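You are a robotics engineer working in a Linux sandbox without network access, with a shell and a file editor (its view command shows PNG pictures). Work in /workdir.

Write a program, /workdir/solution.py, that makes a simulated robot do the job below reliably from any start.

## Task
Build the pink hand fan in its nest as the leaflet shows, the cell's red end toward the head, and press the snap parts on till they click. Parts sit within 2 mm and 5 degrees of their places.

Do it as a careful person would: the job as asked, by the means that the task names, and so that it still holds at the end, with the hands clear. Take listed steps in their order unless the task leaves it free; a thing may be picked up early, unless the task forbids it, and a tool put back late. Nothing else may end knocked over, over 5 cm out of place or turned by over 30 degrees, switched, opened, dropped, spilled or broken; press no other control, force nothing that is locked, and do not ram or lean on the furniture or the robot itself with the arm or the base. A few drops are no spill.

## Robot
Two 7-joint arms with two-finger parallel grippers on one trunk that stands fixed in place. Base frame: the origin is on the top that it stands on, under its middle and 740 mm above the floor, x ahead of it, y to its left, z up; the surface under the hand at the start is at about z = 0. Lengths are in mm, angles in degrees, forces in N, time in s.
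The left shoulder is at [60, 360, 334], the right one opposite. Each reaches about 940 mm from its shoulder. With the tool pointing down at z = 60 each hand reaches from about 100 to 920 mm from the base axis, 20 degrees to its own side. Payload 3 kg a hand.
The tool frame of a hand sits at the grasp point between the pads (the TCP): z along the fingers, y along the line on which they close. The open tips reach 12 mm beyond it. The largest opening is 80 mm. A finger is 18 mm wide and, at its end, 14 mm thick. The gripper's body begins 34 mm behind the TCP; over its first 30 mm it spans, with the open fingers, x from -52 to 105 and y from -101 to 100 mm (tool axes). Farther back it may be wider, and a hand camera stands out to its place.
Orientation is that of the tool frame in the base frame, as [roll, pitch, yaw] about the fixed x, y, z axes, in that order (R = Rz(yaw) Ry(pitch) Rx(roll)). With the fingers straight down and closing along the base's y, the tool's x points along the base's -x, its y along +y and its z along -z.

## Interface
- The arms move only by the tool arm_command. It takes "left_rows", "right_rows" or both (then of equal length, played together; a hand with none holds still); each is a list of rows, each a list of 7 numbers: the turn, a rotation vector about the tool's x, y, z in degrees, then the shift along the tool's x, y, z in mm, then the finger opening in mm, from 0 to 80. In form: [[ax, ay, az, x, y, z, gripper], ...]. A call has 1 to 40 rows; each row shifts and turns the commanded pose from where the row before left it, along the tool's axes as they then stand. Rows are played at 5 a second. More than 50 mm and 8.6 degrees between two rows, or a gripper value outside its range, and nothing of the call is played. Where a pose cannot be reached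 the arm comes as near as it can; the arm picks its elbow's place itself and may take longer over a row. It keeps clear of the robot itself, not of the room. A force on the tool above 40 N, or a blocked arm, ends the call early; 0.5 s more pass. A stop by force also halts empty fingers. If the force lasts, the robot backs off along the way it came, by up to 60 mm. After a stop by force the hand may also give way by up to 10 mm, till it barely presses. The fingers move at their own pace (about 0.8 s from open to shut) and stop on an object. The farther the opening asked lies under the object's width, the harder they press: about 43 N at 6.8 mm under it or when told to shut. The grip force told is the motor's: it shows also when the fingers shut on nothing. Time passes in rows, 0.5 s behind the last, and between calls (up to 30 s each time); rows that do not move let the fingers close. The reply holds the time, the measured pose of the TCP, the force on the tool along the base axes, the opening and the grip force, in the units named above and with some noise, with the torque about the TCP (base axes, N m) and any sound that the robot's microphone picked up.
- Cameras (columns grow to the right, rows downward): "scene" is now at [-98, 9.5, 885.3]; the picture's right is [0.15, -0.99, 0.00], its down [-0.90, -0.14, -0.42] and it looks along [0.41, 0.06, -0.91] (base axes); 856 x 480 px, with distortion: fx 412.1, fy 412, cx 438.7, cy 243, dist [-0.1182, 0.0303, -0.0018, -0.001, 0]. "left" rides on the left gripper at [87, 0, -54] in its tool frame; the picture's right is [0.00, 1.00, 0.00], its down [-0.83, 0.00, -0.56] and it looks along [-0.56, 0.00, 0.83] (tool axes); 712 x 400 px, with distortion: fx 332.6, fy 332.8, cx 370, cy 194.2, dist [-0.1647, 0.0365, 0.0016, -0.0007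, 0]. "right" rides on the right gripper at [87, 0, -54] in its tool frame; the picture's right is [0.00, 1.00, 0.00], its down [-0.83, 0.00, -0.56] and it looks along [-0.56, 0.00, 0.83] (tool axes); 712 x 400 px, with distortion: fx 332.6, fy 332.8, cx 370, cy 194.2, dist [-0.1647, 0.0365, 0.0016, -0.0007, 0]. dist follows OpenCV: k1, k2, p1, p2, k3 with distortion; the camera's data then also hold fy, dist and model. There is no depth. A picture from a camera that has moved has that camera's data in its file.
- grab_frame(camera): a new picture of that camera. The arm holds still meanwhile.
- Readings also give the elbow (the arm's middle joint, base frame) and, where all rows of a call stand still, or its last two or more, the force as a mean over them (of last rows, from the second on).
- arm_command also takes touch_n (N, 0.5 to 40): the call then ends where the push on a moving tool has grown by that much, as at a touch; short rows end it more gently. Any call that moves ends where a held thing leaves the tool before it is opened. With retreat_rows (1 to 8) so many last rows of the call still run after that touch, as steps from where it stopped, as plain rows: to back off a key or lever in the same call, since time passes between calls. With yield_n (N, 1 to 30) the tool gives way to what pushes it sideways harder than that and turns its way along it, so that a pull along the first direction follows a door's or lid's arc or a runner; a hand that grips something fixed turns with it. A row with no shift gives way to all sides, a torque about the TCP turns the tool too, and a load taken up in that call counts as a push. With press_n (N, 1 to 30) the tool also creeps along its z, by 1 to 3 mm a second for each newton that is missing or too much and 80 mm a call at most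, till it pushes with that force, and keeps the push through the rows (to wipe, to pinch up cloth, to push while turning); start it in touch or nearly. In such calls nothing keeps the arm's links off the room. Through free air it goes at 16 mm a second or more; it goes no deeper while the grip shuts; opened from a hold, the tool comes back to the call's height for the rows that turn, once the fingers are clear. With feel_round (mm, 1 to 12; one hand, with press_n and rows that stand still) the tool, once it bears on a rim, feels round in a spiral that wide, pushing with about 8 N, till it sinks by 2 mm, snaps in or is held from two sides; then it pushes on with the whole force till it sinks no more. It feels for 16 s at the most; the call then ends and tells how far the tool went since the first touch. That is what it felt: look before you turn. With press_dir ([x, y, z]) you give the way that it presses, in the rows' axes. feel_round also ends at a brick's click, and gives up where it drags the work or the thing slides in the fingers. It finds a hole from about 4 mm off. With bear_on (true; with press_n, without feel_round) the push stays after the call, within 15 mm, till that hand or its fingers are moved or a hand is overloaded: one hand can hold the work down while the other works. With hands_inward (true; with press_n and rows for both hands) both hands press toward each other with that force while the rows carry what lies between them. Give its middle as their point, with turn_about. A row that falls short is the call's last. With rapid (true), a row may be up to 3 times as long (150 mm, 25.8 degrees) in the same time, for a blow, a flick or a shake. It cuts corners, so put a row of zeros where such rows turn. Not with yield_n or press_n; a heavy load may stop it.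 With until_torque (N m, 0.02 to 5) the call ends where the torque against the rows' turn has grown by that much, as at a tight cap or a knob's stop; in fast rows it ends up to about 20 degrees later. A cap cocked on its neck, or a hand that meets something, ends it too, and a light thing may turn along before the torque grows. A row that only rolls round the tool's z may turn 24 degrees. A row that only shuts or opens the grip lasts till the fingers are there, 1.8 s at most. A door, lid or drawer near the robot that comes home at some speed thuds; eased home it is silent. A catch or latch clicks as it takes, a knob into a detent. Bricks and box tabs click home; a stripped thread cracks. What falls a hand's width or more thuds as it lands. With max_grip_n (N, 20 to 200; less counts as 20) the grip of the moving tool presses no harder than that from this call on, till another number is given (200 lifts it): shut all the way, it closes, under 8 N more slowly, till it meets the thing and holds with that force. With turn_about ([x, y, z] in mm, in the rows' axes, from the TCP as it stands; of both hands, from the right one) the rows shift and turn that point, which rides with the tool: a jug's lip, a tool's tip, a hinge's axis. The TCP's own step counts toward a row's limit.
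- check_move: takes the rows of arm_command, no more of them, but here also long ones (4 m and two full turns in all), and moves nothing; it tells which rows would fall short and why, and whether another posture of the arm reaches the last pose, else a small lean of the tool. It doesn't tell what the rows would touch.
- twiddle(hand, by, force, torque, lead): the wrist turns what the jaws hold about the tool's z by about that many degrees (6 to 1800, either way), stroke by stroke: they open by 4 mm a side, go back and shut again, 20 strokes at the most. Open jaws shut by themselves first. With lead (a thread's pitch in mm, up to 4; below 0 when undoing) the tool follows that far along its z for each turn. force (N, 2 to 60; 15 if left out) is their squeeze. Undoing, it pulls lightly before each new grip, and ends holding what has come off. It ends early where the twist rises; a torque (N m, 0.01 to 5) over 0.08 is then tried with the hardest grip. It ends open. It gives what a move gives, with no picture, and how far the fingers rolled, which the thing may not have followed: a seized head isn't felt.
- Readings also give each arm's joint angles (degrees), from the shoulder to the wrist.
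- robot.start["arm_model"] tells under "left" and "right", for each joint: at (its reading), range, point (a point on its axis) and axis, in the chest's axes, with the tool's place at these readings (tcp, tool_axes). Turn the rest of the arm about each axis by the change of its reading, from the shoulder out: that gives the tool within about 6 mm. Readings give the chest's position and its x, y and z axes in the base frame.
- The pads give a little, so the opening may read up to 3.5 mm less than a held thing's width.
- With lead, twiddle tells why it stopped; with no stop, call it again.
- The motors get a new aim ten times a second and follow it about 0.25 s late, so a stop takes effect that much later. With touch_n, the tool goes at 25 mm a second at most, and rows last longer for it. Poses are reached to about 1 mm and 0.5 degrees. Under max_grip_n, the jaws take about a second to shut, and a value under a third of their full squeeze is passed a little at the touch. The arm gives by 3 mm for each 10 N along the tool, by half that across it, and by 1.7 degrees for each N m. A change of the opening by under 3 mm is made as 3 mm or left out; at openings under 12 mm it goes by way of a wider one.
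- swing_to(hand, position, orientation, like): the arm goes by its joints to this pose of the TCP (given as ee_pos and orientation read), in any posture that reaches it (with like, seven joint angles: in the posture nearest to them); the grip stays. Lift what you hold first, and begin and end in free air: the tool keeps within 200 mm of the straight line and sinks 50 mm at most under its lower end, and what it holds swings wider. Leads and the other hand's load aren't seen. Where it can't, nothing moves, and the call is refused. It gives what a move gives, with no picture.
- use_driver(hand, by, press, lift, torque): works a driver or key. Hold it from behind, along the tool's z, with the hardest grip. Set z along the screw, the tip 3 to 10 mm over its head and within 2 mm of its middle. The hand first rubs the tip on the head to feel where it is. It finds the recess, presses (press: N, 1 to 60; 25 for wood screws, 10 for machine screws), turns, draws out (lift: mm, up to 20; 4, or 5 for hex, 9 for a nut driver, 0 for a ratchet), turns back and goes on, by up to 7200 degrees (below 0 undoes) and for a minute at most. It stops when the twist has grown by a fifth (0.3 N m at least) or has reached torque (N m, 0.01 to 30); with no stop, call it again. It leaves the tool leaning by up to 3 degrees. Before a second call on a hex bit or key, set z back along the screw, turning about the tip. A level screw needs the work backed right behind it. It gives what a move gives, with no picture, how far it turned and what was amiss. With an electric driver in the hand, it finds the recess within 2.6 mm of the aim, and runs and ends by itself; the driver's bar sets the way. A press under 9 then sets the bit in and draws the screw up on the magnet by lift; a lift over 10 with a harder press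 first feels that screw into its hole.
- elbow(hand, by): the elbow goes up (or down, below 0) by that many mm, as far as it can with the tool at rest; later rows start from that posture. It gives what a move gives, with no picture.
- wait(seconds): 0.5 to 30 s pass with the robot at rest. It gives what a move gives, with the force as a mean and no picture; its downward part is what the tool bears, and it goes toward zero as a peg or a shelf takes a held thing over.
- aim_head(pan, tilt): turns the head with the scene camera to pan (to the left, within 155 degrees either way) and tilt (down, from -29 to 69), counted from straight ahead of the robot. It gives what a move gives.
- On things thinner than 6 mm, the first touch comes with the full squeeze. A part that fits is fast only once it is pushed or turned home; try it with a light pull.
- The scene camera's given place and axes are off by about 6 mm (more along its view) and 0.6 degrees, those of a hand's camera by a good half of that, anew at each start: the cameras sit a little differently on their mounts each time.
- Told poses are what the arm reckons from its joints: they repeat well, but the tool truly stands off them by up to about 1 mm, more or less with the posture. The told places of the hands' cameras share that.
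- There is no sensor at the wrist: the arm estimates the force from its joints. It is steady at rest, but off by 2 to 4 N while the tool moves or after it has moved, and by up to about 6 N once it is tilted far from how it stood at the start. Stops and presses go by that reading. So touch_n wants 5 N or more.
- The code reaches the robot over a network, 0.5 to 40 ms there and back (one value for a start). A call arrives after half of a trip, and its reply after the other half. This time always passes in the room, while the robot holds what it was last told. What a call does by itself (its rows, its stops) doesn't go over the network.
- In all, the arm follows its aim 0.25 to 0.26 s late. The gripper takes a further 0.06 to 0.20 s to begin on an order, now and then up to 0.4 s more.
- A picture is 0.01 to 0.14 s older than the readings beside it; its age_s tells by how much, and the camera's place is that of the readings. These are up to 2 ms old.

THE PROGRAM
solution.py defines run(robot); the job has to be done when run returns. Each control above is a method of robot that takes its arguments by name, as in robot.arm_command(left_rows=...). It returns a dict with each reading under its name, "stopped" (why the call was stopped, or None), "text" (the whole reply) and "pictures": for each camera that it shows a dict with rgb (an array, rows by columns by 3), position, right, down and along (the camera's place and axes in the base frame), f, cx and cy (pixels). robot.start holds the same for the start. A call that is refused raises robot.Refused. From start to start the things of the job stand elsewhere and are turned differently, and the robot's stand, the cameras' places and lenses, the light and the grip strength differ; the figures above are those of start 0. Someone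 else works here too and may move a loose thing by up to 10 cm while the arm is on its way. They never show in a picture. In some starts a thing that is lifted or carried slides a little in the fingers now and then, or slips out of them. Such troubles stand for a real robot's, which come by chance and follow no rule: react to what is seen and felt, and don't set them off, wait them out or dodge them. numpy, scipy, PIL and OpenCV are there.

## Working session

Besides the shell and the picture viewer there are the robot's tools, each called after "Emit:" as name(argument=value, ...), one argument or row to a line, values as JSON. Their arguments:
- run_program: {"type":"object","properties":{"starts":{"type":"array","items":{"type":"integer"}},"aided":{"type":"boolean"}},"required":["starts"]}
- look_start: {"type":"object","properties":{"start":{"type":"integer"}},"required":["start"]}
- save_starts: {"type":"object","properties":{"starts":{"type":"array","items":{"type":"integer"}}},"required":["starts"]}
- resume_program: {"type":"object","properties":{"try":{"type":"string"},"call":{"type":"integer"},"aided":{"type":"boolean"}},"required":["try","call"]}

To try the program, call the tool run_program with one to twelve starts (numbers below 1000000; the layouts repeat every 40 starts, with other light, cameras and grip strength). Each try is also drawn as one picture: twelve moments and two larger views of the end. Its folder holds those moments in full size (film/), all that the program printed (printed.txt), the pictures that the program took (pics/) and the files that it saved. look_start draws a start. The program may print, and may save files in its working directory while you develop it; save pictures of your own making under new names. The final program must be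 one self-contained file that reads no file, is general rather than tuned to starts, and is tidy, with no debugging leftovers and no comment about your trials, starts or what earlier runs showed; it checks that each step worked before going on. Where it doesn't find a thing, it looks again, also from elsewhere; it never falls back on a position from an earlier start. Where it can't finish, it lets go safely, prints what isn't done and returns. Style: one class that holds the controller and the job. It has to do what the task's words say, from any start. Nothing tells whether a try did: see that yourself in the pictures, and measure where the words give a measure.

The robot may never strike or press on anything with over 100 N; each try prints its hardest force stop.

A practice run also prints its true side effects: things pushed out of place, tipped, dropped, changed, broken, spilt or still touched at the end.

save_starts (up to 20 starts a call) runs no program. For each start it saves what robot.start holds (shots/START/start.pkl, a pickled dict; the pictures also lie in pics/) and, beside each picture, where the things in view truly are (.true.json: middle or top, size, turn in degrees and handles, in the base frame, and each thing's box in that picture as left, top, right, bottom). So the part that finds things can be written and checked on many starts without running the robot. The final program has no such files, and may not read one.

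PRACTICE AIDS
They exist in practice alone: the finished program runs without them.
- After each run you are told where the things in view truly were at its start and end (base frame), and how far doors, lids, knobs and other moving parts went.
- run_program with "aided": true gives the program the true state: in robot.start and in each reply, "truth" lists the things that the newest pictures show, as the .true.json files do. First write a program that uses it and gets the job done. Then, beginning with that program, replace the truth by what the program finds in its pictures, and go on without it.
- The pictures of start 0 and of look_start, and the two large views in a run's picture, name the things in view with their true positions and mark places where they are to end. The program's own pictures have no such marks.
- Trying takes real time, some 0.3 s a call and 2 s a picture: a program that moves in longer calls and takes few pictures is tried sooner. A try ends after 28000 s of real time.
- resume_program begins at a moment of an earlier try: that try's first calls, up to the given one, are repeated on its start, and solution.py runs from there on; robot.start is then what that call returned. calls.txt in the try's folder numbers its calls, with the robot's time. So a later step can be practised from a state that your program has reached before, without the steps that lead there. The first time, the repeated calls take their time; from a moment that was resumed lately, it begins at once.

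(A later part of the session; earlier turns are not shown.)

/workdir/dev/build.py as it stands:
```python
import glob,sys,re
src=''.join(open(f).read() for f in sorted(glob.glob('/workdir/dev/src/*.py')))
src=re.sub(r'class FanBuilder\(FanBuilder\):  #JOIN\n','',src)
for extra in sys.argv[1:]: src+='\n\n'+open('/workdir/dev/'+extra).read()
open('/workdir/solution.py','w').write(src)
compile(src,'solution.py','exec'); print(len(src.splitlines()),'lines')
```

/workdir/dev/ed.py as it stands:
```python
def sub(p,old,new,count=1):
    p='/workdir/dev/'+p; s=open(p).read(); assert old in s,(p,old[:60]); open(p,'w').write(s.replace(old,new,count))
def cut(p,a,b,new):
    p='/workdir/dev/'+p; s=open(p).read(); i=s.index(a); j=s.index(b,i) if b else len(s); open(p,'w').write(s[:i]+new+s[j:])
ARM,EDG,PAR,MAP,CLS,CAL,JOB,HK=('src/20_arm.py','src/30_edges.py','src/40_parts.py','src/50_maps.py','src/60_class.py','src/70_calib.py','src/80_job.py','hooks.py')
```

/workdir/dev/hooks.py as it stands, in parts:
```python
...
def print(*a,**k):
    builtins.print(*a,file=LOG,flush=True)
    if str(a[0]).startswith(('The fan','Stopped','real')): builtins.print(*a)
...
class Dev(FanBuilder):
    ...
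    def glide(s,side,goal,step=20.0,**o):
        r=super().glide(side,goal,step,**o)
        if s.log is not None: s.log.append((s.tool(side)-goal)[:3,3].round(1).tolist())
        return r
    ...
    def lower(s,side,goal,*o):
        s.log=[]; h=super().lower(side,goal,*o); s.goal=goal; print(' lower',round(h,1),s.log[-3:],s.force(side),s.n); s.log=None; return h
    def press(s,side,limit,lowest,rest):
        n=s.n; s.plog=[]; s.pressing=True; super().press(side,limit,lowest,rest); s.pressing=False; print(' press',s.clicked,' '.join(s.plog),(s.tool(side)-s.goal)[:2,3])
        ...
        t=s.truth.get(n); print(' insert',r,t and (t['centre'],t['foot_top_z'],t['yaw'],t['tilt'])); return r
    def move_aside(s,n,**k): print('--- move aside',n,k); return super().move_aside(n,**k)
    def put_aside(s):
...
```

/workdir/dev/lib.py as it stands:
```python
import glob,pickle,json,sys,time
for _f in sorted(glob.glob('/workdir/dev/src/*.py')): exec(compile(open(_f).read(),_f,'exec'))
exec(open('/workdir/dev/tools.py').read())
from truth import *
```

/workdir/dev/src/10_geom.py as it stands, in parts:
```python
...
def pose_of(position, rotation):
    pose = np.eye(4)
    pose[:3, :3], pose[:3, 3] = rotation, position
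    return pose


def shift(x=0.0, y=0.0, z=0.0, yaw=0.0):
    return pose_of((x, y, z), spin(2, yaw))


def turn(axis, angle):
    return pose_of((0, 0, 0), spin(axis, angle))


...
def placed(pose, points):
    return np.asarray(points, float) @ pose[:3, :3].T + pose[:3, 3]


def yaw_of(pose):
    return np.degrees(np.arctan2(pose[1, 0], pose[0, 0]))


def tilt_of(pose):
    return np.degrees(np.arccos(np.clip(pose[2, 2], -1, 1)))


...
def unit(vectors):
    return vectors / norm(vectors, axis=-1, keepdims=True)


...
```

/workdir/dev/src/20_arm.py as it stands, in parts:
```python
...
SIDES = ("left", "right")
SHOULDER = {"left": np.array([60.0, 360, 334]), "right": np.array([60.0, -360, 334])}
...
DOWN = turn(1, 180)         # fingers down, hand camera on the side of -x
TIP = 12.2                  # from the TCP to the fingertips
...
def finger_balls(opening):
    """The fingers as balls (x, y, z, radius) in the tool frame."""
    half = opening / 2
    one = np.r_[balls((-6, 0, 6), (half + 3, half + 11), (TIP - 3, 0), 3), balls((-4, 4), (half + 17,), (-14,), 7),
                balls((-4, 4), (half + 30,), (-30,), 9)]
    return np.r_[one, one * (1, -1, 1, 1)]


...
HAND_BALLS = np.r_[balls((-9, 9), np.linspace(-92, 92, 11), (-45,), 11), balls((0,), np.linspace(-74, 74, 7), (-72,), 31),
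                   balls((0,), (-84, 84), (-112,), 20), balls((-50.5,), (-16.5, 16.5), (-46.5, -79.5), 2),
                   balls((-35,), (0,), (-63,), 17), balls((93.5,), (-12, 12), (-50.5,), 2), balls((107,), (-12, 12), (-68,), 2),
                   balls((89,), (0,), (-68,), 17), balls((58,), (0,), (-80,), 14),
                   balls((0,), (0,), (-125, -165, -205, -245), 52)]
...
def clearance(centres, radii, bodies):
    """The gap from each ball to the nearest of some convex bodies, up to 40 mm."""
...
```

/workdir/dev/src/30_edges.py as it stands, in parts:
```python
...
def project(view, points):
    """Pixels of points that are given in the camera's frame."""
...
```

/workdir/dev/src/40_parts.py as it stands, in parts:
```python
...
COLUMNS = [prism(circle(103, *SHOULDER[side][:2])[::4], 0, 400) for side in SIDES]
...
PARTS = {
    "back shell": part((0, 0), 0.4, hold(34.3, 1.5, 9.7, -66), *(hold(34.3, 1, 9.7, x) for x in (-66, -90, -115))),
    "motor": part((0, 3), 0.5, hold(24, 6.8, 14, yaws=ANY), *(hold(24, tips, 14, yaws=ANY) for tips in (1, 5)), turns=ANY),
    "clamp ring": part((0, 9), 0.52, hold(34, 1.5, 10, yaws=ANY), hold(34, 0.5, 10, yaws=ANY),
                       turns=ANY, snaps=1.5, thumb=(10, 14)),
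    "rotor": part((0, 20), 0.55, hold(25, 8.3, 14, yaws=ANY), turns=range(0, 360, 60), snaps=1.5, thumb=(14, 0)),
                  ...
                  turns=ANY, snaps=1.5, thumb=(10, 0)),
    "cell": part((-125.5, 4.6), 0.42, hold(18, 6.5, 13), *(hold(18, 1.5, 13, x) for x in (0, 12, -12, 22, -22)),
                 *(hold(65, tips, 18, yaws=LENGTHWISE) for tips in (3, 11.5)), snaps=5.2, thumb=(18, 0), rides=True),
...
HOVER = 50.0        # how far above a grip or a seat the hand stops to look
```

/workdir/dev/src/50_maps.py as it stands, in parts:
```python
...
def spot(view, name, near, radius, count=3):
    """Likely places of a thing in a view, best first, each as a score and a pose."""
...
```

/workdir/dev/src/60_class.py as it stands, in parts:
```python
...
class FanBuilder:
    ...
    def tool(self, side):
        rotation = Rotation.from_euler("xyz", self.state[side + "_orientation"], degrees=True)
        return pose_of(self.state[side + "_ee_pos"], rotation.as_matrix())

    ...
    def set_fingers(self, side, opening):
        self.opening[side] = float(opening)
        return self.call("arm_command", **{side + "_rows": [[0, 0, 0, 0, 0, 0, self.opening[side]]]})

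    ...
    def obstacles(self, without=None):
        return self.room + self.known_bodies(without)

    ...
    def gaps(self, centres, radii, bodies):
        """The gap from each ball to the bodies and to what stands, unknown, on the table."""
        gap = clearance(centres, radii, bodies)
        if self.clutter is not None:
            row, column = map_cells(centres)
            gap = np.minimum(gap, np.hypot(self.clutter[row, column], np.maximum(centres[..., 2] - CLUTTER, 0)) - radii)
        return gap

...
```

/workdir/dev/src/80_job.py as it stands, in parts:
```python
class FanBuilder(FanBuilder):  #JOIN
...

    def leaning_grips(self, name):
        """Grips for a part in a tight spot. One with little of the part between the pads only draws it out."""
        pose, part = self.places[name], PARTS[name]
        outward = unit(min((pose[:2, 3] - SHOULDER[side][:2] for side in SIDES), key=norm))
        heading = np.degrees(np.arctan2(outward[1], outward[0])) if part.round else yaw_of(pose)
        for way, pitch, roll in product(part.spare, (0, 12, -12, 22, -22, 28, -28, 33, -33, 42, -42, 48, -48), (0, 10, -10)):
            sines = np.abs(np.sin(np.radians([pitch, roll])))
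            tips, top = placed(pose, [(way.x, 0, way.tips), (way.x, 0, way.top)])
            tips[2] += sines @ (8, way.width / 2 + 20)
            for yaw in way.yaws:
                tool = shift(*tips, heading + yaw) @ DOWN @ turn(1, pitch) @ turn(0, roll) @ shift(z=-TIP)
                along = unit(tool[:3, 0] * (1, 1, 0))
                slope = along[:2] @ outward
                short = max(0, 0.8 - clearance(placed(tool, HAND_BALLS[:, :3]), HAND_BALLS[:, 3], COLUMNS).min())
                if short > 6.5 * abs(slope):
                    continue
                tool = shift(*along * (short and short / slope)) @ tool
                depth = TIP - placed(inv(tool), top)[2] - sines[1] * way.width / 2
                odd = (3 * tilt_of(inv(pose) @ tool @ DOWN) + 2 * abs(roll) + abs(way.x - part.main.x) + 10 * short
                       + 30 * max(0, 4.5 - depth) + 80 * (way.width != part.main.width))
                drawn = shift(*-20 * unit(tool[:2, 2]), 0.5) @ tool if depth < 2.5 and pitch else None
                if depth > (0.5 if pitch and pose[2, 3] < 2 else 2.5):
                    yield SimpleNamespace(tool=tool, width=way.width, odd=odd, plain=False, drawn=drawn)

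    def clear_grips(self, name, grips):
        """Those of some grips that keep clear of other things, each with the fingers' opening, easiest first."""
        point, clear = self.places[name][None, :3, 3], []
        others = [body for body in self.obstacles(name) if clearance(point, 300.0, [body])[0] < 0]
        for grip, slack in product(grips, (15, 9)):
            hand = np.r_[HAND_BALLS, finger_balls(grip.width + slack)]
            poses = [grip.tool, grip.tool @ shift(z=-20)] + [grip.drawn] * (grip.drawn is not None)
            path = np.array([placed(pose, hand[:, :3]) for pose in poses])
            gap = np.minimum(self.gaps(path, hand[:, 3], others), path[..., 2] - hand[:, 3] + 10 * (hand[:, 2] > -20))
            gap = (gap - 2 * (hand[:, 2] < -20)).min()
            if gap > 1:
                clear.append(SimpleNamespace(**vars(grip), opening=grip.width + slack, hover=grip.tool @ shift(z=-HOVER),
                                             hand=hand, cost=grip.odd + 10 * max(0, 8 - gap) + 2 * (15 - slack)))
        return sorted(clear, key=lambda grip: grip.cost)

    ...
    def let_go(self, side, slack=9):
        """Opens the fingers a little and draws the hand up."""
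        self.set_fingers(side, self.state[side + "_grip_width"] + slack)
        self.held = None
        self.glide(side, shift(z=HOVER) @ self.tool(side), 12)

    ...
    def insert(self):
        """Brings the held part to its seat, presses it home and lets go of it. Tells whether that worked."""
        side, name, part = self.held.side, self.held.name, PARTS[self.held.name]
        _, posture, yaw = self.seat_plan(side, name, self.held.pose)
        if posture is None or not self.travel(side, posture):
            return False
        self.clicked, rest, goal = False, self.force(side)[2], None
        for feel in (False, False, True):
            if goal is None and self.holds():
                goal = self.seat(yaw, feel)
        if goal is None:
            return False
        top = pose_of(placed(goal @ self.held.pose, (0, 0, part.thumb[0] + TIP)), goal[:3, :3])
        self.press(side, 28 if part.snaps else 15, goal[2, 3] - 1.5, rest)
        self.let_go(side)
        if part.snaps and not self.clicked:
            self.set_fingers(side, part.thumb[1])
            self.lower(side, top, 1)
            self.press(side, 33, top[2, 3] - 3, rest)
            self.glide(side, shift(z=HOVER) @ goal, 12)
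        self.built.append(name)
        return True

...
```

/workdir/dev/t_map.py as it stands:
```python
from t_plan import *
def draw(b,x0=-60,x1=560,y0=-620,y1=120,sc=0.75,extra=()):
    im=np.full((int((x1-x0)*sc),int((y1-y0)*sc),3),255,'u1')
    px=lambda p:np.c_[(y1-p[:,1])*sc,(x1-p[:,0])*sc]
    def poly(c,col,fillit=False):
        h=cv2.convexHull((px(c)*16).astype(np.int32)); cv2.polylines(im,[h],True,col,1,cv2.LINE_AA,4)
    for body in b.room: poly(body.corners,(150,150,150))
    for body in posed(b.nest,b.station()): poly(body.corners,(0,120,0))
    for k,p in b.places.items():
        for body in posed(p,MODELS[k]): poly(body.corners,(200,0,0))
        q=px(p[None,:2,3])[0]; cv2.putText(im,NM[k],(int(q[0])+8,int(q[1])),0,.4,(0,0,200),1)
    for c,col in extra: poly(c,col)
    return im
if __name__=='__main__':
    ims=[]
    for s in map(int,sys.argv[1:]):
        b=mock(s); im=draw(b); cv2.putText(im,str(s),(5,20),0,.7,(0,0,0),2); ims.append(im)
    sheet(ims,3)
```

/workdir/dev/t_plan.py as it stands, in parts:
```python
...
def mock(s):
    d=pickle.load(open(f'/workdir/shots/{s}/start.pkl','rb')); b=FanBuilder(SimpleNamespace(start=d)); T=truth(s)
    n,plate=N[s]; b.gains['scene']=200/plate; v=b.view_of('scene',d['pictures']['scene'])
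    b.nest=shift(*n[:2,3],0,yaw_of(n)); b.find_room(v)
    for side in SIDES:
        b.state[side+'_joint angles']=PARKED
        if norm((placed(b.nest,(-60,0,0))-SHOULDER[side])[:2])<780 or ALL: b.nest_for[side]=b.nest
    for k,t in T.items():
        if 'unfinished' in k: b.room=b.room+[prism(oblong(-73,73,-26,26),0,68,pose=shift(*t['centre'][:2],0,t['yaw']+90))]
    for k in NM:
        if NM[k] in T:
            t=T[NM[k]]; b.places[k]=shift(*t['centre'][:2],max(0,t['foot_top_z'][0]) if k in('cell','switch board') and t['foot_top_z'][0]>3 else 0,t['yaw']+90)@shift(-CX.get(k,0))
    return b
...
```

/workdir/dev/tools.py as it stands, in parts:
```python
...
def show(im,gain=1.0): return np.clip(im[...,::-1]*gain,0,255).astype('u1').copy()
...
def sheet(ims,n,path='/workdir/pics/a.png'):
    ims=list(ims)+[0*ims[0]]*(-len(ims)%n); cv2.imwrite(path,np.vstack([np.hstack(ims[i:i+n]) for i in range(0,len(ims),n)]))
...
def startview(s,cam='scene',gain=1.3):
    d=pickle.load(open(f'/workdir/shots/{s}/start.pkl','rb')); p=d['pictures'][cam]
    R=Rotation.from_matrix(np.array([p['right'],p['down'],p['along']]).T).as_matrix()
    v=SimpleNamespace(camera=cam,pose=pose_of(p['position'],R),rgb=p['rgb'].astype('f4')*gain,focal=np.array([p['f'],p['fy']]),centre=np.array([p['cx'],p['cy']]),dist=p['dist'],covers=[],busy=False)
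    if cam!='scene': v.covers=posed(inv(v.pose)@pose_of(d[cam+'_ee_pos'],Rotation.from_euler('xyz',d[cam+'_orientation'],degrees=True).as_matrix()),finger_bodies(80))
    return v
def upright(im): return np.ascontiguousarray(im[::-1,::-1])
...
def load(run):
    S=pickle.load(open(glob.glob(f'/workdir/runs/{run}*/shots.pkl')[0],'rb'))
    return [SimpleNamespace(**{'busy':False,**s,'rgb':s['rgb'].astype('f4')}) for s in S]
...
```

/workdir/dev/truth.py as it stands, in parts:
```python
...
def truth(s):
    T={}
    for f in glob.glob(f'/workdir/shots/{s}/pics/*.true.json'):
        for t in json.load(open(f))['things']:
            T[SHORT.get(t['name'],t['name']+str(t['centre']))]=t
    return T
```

View /workdir/pics/a.png

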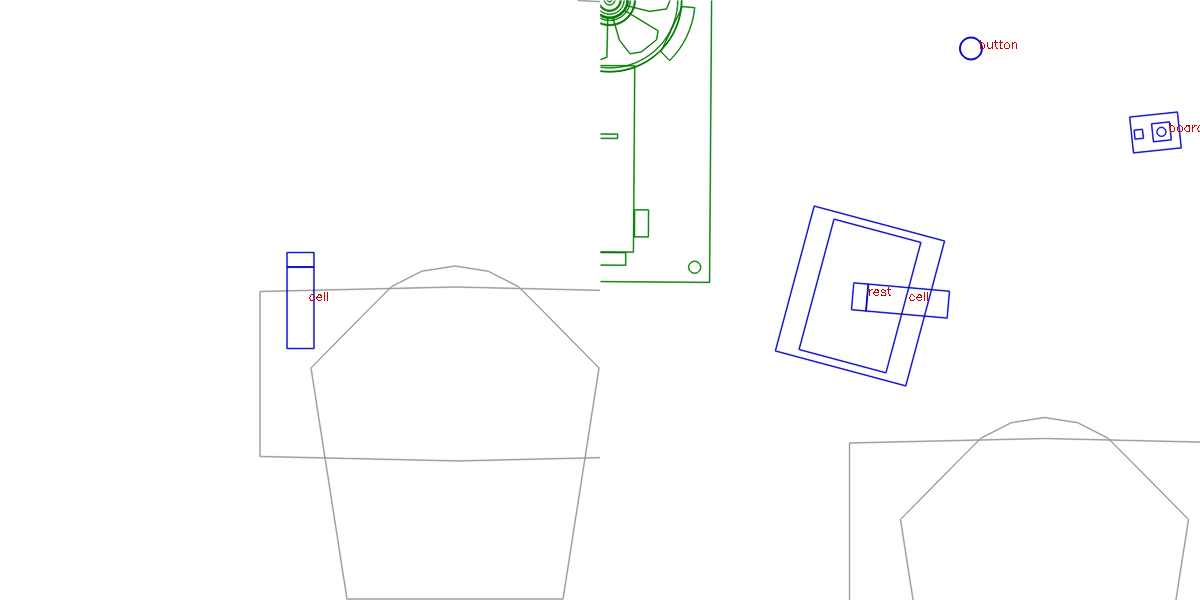

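```bash
cd /workdir/dev; cat > t.py <<'E'
from t_map import *
b=mock(28)
for k in list(PARTS)[:6]: del b.places[k]; b.built.append(k)
G=list(b.leaning_grips('cell'))
for g in G:
    hand=np.r_[HAND_BALLS,finger_balls(g.width+9)]; P=placed(g.tool,hand[:,:3]); gap=b.gaps(P,hand[:,3],b.obstacles('cell')); t=P[:,2]-hand[:,3]+10*(hand[:,2]>-20)
    print(round(g.odd),g.width,g.tool[:3,3],g.tool[:3,2],g.tool[:3,0],gap.min(),hand[gap.argmin()],t.min(),hand[t.argmin()])
S=load('007')
ims=[upright(show(S[i].rgb,1.2)) for i in (37,38)]
for s in (33,14):
    v=startview(s); c=project(v,placed(inv(v.pose),truth(s)['cell']['centre'])); sc=6
    ims.append(cv2.warpAffine(show(v.rgb),np.array([[sc,0,356-sc*c[0]],[0,sc,200-sc*c[1]]]),(712,400),flags=cv2.INTER_CUBIC)); print(truth(s)['cell'],truth(s).get('rest'))
sheet(ims,2)
E
python t.py
```

```text
206 65 [ 109.   -248.84   17.42] [-0.   -0.67 -0.74] [ 0.    0.74 -0.67] 3.4305547793465507 [ -6.  -48.    9.2   3. ] -9.615486286249777 [ 93.5 -12.  -50.5   2. ]
224 65 [ 109.   -247.93   17.11] [-0.   -0.74 -0.67] [ 0.    0.67 -0.74] 4.286940742510694 [ -6.  -48.    9.2   3. ] -20.584393559616807 [ 93.5 -12.  -50.5   2. ]
315 65 [ 109.   -248.84   25.92] [-0.   -0.67 -0.74] [ 0.    0.74 -0.67] 5.708639779346527 [ -6.  -48.    9.2   3. ] -1.1154862862497765 [ 93.5 -12.  -50.5   2. ]Traceback (most recent call last):
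  File "/workdir/dev/t.py", line 8, in <module>
    S=load('007')
  File "<string>", line 28, in load
KeyError: 'rgb'
```

View /workdir/pics/a.png

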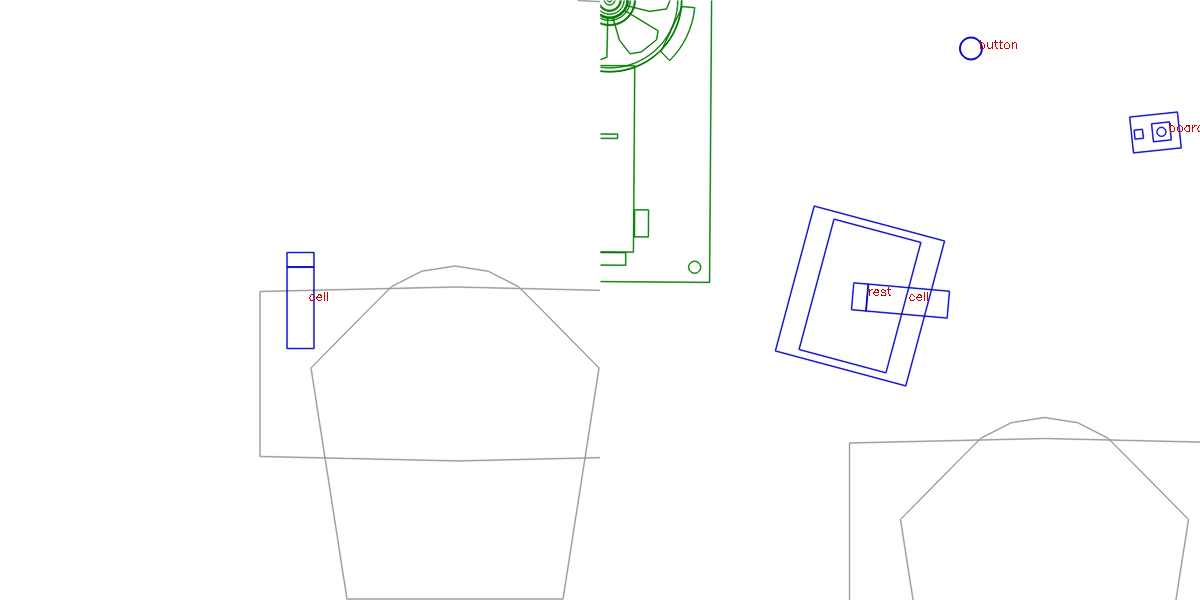

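```bash
cd /workdir/dev; cat > t.py <<'E'
from t_map import *
pose=shift(109,-257,0,0)
for x in (22,28):
  for yaw,pitch in ((0,42),(0,-42),(0,48),(0,-48),(180,33),(180,-33)):
    tool=shift(109+x,-257,7,yaw)@DOWN@turn(1,pitch)@shift(z=-TIP); P=placed(tool,HAND_BALLS[:,:3]); g=clearance(P,HAND_BALLS[:,3],COLUMNS)
    print(x,yaw,pitch,tool[:3,2],round(g.min(),1),HAND_BALLS[g.argmin()],round((P[:,2]-HAND_BALLS[:,3]).min(),1))
S=pickle.load(open(glob.glob('/workdir/runs/007*/shots.pkl')[0],'rb')); print(S[37].keys())
k=[k for k in S[37] if isinstance(S[37][k],dict)]
get=lambda s:(s[k[0]]['rgb'] if k else s['img'])
ims=[upright(show(get(S[i]).astype('f4'),1.4)) for i in (37,38)]
for s in (33,14):
    v=startview(s); c=project(v,placed(inv(v.pose),truth(s)['cell']['centre'])); sc=6
    ims.append(cv2.warpAffine(show(v.rgb),np.array([[sc,0,356-sc*c[0]],[0,sc,200-sc*c[1]]]),(712,400),flags=cv2.INTER_CUBIC)); print(truth(s)['cell'],truth(s).get('rest'))
sheet(ims,2)
E
python t.py
```

```text
22 0 42 [-0.67  0.   -0.74] -10.6 [  9. -92. -45.  11.] 14.8
22 0 -42 [ 0.67  0.   -0.74] -100.6 [  0. -74. -72.  31.] -11.0
22 0 48 [-0.74  0.   -0.67] -5.7 [  9. -92. -45.  11.] 6.7
22 0 -48 [ 0.74  0.   -0.67] -94.3 [  0. -74. -72.  31.] -22.5
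22 180 33 [ 0.54 -0.   -0.84] -103.4 [   0.   84. -112.   20.] 26.7
22 180 -33 [-0.54  0.   -0.84] -18.5 [ -9.  92. -45.  11.] 6.7
28 0 42 [-0.67  0.   -0.74] -4.6 [  9. -92. -45.  11.] 14.8
28 0 -42 [ 0.67  0.   -0.74] -102.7 [   0.  -84. -112.   20.] -11.0
28 0 48 [-0.74  0.   -0.67] 0.3 [  9. -92. -45.  11.] 6.7
28 0 -48 [ 0.74  0.   -0.67] -98.3 [   0.  -84. -112.   20.] -22.5
28 180 33 [ 0.54 -0.   -0.84] -101.5 [   0.   84. -112.   20.] 26.7
28 180 -33 [-0.54  0.   -0.84] -12.6 [ -9.  92. -45.  11.] 6.7
dict_keys(['stopped', 'text', 'time', 'left_ee_pos', 'left_orientation', 'left_force', 'left_wrist_torque', 'left_grip_width', 'left_finger_force', 'left_joint angles', 'left_elbow', 'right_ee_pos', 'right_orientation', 'right_force', 'right_wrist_torque', 'right_grip_width', 'right_finger_force', 'right_joint angles', 'right_elbow', 'chest position', 'chest axes', 'head pan, tilt', 'truth', 'left_mean force', 'right_mean force', 'taken', 'pic', 'tag', 'cam'])
{'name': 'rechargeable cell', 'centre': [210.0, -264.0, 14.0], 'size': [18.0, 65.0, 18.0], 'yaw': -5.0, 'tilt': 79, 'foot_top_z': [3.0, 25.0]} {'name': 'cell rest', 'centre': [213.0, -237.0, 9.0], 'size': [90.0, 100.0, 18.0], 'yaw': -105.0, 'tilt': 0, 'foot_top_z': [0.0, 18.0]}
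{'name': 'rechargeable cell', 'centre': [304.0, -91.0, 12.0], 'size': [18.0, 65.0, 18.0], 'yaw': -13.0, 'tilt': 13, 'foot_top_z': [-2.0, 26.0]} {'name': 'cell rest', 'centre': [292.0, -149.0, 9.0], 'size': [90.0, 100.0, 18.0], 'yaw': -103.0, 'tilt': 0, 'foot_top_z': [0.0, 18.0]}
```

View /workdir/pics/a.png

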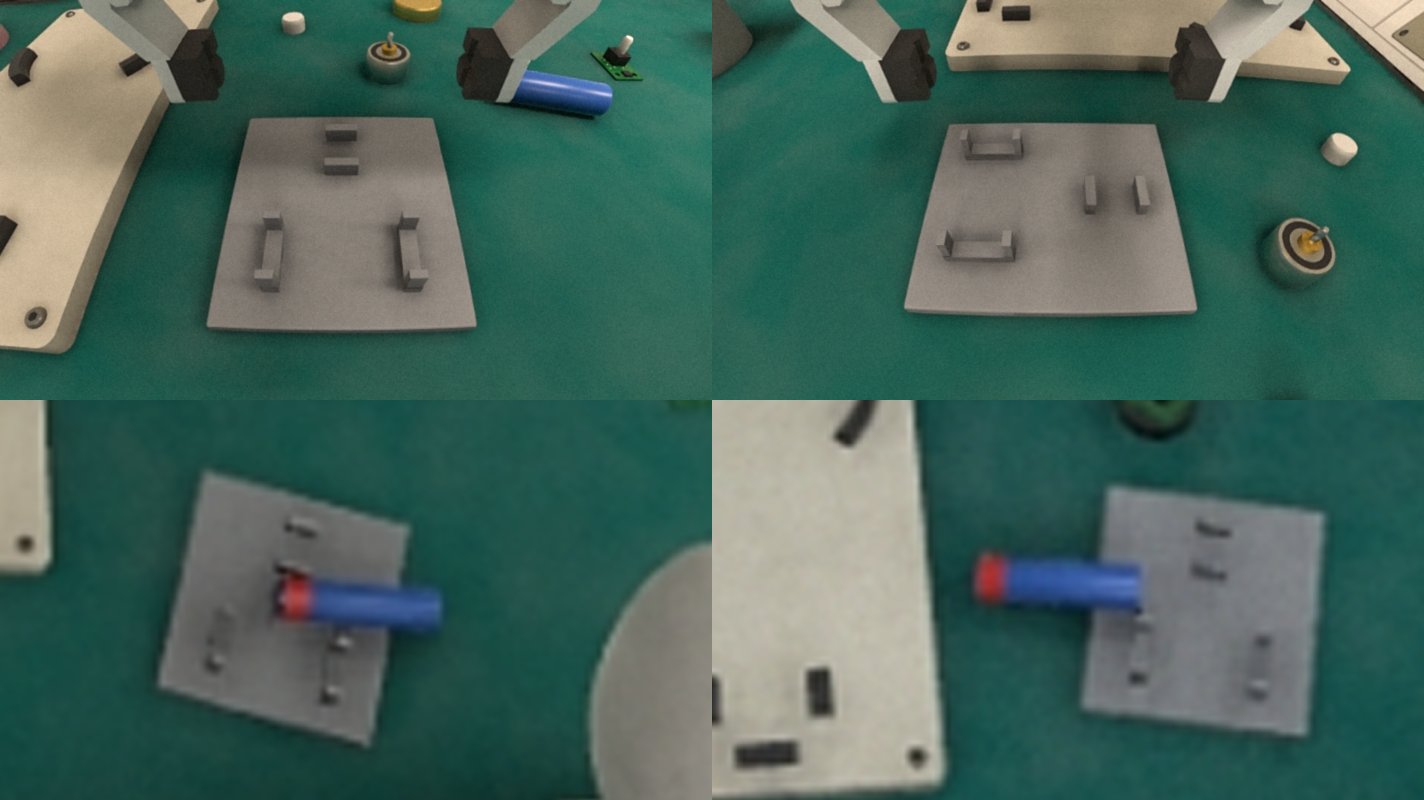

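```bash
cd /workdir/dev; cat > t.py <<'E'
from ed import *
cut(JOB,'    def leaning_grips(self','    def clear_grips','''    def leaning_grips(self, name):
        """Grips for a part in a tight spot. A steep one, or one with little of the part between the pads, only draws it out."""
        pose, part, asides = self.places[name], PARTS[name], np.arange(0, 9.1, 0.5)
        outward = min((pose[:3, 3] - SHOULDER[side] for side in SIDES), key=norm)
        heading = np.degrees(np.arctan2(outward[1], outward[0])) if part.round else yaw_of(pose)
        for way, pitch, roll in product(part.spare, (0, 12, -12, 22, -22, 28, -28, 33, -33, 42, 48), (0, 10, -10)):
            sines = np.abs(np.sin(np.radians([pitch, roll])))
            tips, top = placed(pose, [(way.x, 0, way.tips), (way.x, 0, way.top)])
            tips[2] += sines @ (8, way.width / 2 + 20)
            for yaw in way.yaws:
                tool = shift(*tips, heading + yaw) @ DOWN @ turn(1, pitch) @ turn(0, roll) @ shift(z=-TIP)
                back = -np.sign(pitch) * unit(tool[:3, 0] * (1, 1, 0))
                centres = placed(tool, HAND_BALLS[:, :3]) + asides[:, None, None] * back
                allowed = asides[clearance(centres, HAND_BALLS[:, 3], COLUMNS).min(1) > 0.8]
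                if not len(allowed):
                    continue
                tool = shift(*allowed[0] * back) @ tool
                depth = TIP - placed(inv(tool), top)[2] - sines[1] * way.width / 2
                odd = (3 * tilt_of(inv(pose) @ tool @ DOWN) + 2 * abs(roll) + abs(way.x - part.main.x) + 10 * allowed[0]
                       + 30 * max(0, 4.5 - depth) + 80 * (way.width != part.main.width))
                draws = pitch and pose[2, 3] < 2 and (depth < 2.5 or allowed[0] > 5 or pitch > 40)
                if depth > (0.5 if draws else 2.5):
                    drawn = shift(*20 * back + (0, 0, 0.5)) @ tool if draws else None
                    yield SimpleNamespace(tool=tool, width=way.width, odd=odd, plain=False, drawn=drawn)

''')
sub(PAR,'(0, 12, -12, 22, -22))','(0, 12, -12, 23, -23))')
E
python t.py; sed -i "s/t\['foot_top_z'\]\[0\]>3/t['foot_top_z'][0]>=3/; s/max(0,t\['foot_top_z'\]\[0\])/(t['centre'][2]-9 if k=='cell' else t['foot_top_z'][0])/" t_plan.py; python - <<'E'
from lib import *
t=DOWN@turn(1,30); print(t[:3,2],t[:3,0])
E
echo 28 33 20 37 | xargs -P 2 -n 1 python t_plan.py | sort -n
```

```text
[-0.5   0.   -0.87] [-0.87  0.    0.5 ]
20 lr motor:lA490,t12 board:rA445,t0 handle:rA530,t12 button:lA801,t33D 15
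28 lr [board up:r86] cell:lA776,t33D,ends handle:rA501,t12 8
33 lr [cell up:l280] board:r261,t0 8
37 lr ring:lA692,t28 board:rA488,t0 handle:rA536,t12 9
```

```bash
cd /workdir/dev; cat > t.py <<'E'
from ed import *
cut(JOB,"        top = pose_of(placed(goal @ self.held.pose","    def move_aside",'''        seated = goal @ self.held.pose
        self.press(side, 28 if part.snaps else 15, goal[2, 3] - 1.5, rest)
        self.let_go(side)
        if part.snaps and not self.clicked:
            top = pose_of(placed(seated, (0, 0, part.thumb[0] + TIP)), goal[:3, :3])
            self.set_fingers(side, part.thumb[1])
            self.lower(side, top, 1)
            self.press(side, 33, top[2, 3] - 3, rest)
            proud = self.tool(side)[2, 3] - top[2, 3]
            self.glide(side, shift(z=HOVER) @ goal, 12)
            if not self.clicked and abs(proud) > 1:
                self.places[name] = shift(z=max(proud, 0)) @ seated
                return False
        self.built.append(name)
        return True

''')
E
python t.py; python build.py hooks.py
```

```text
1550 lines
```

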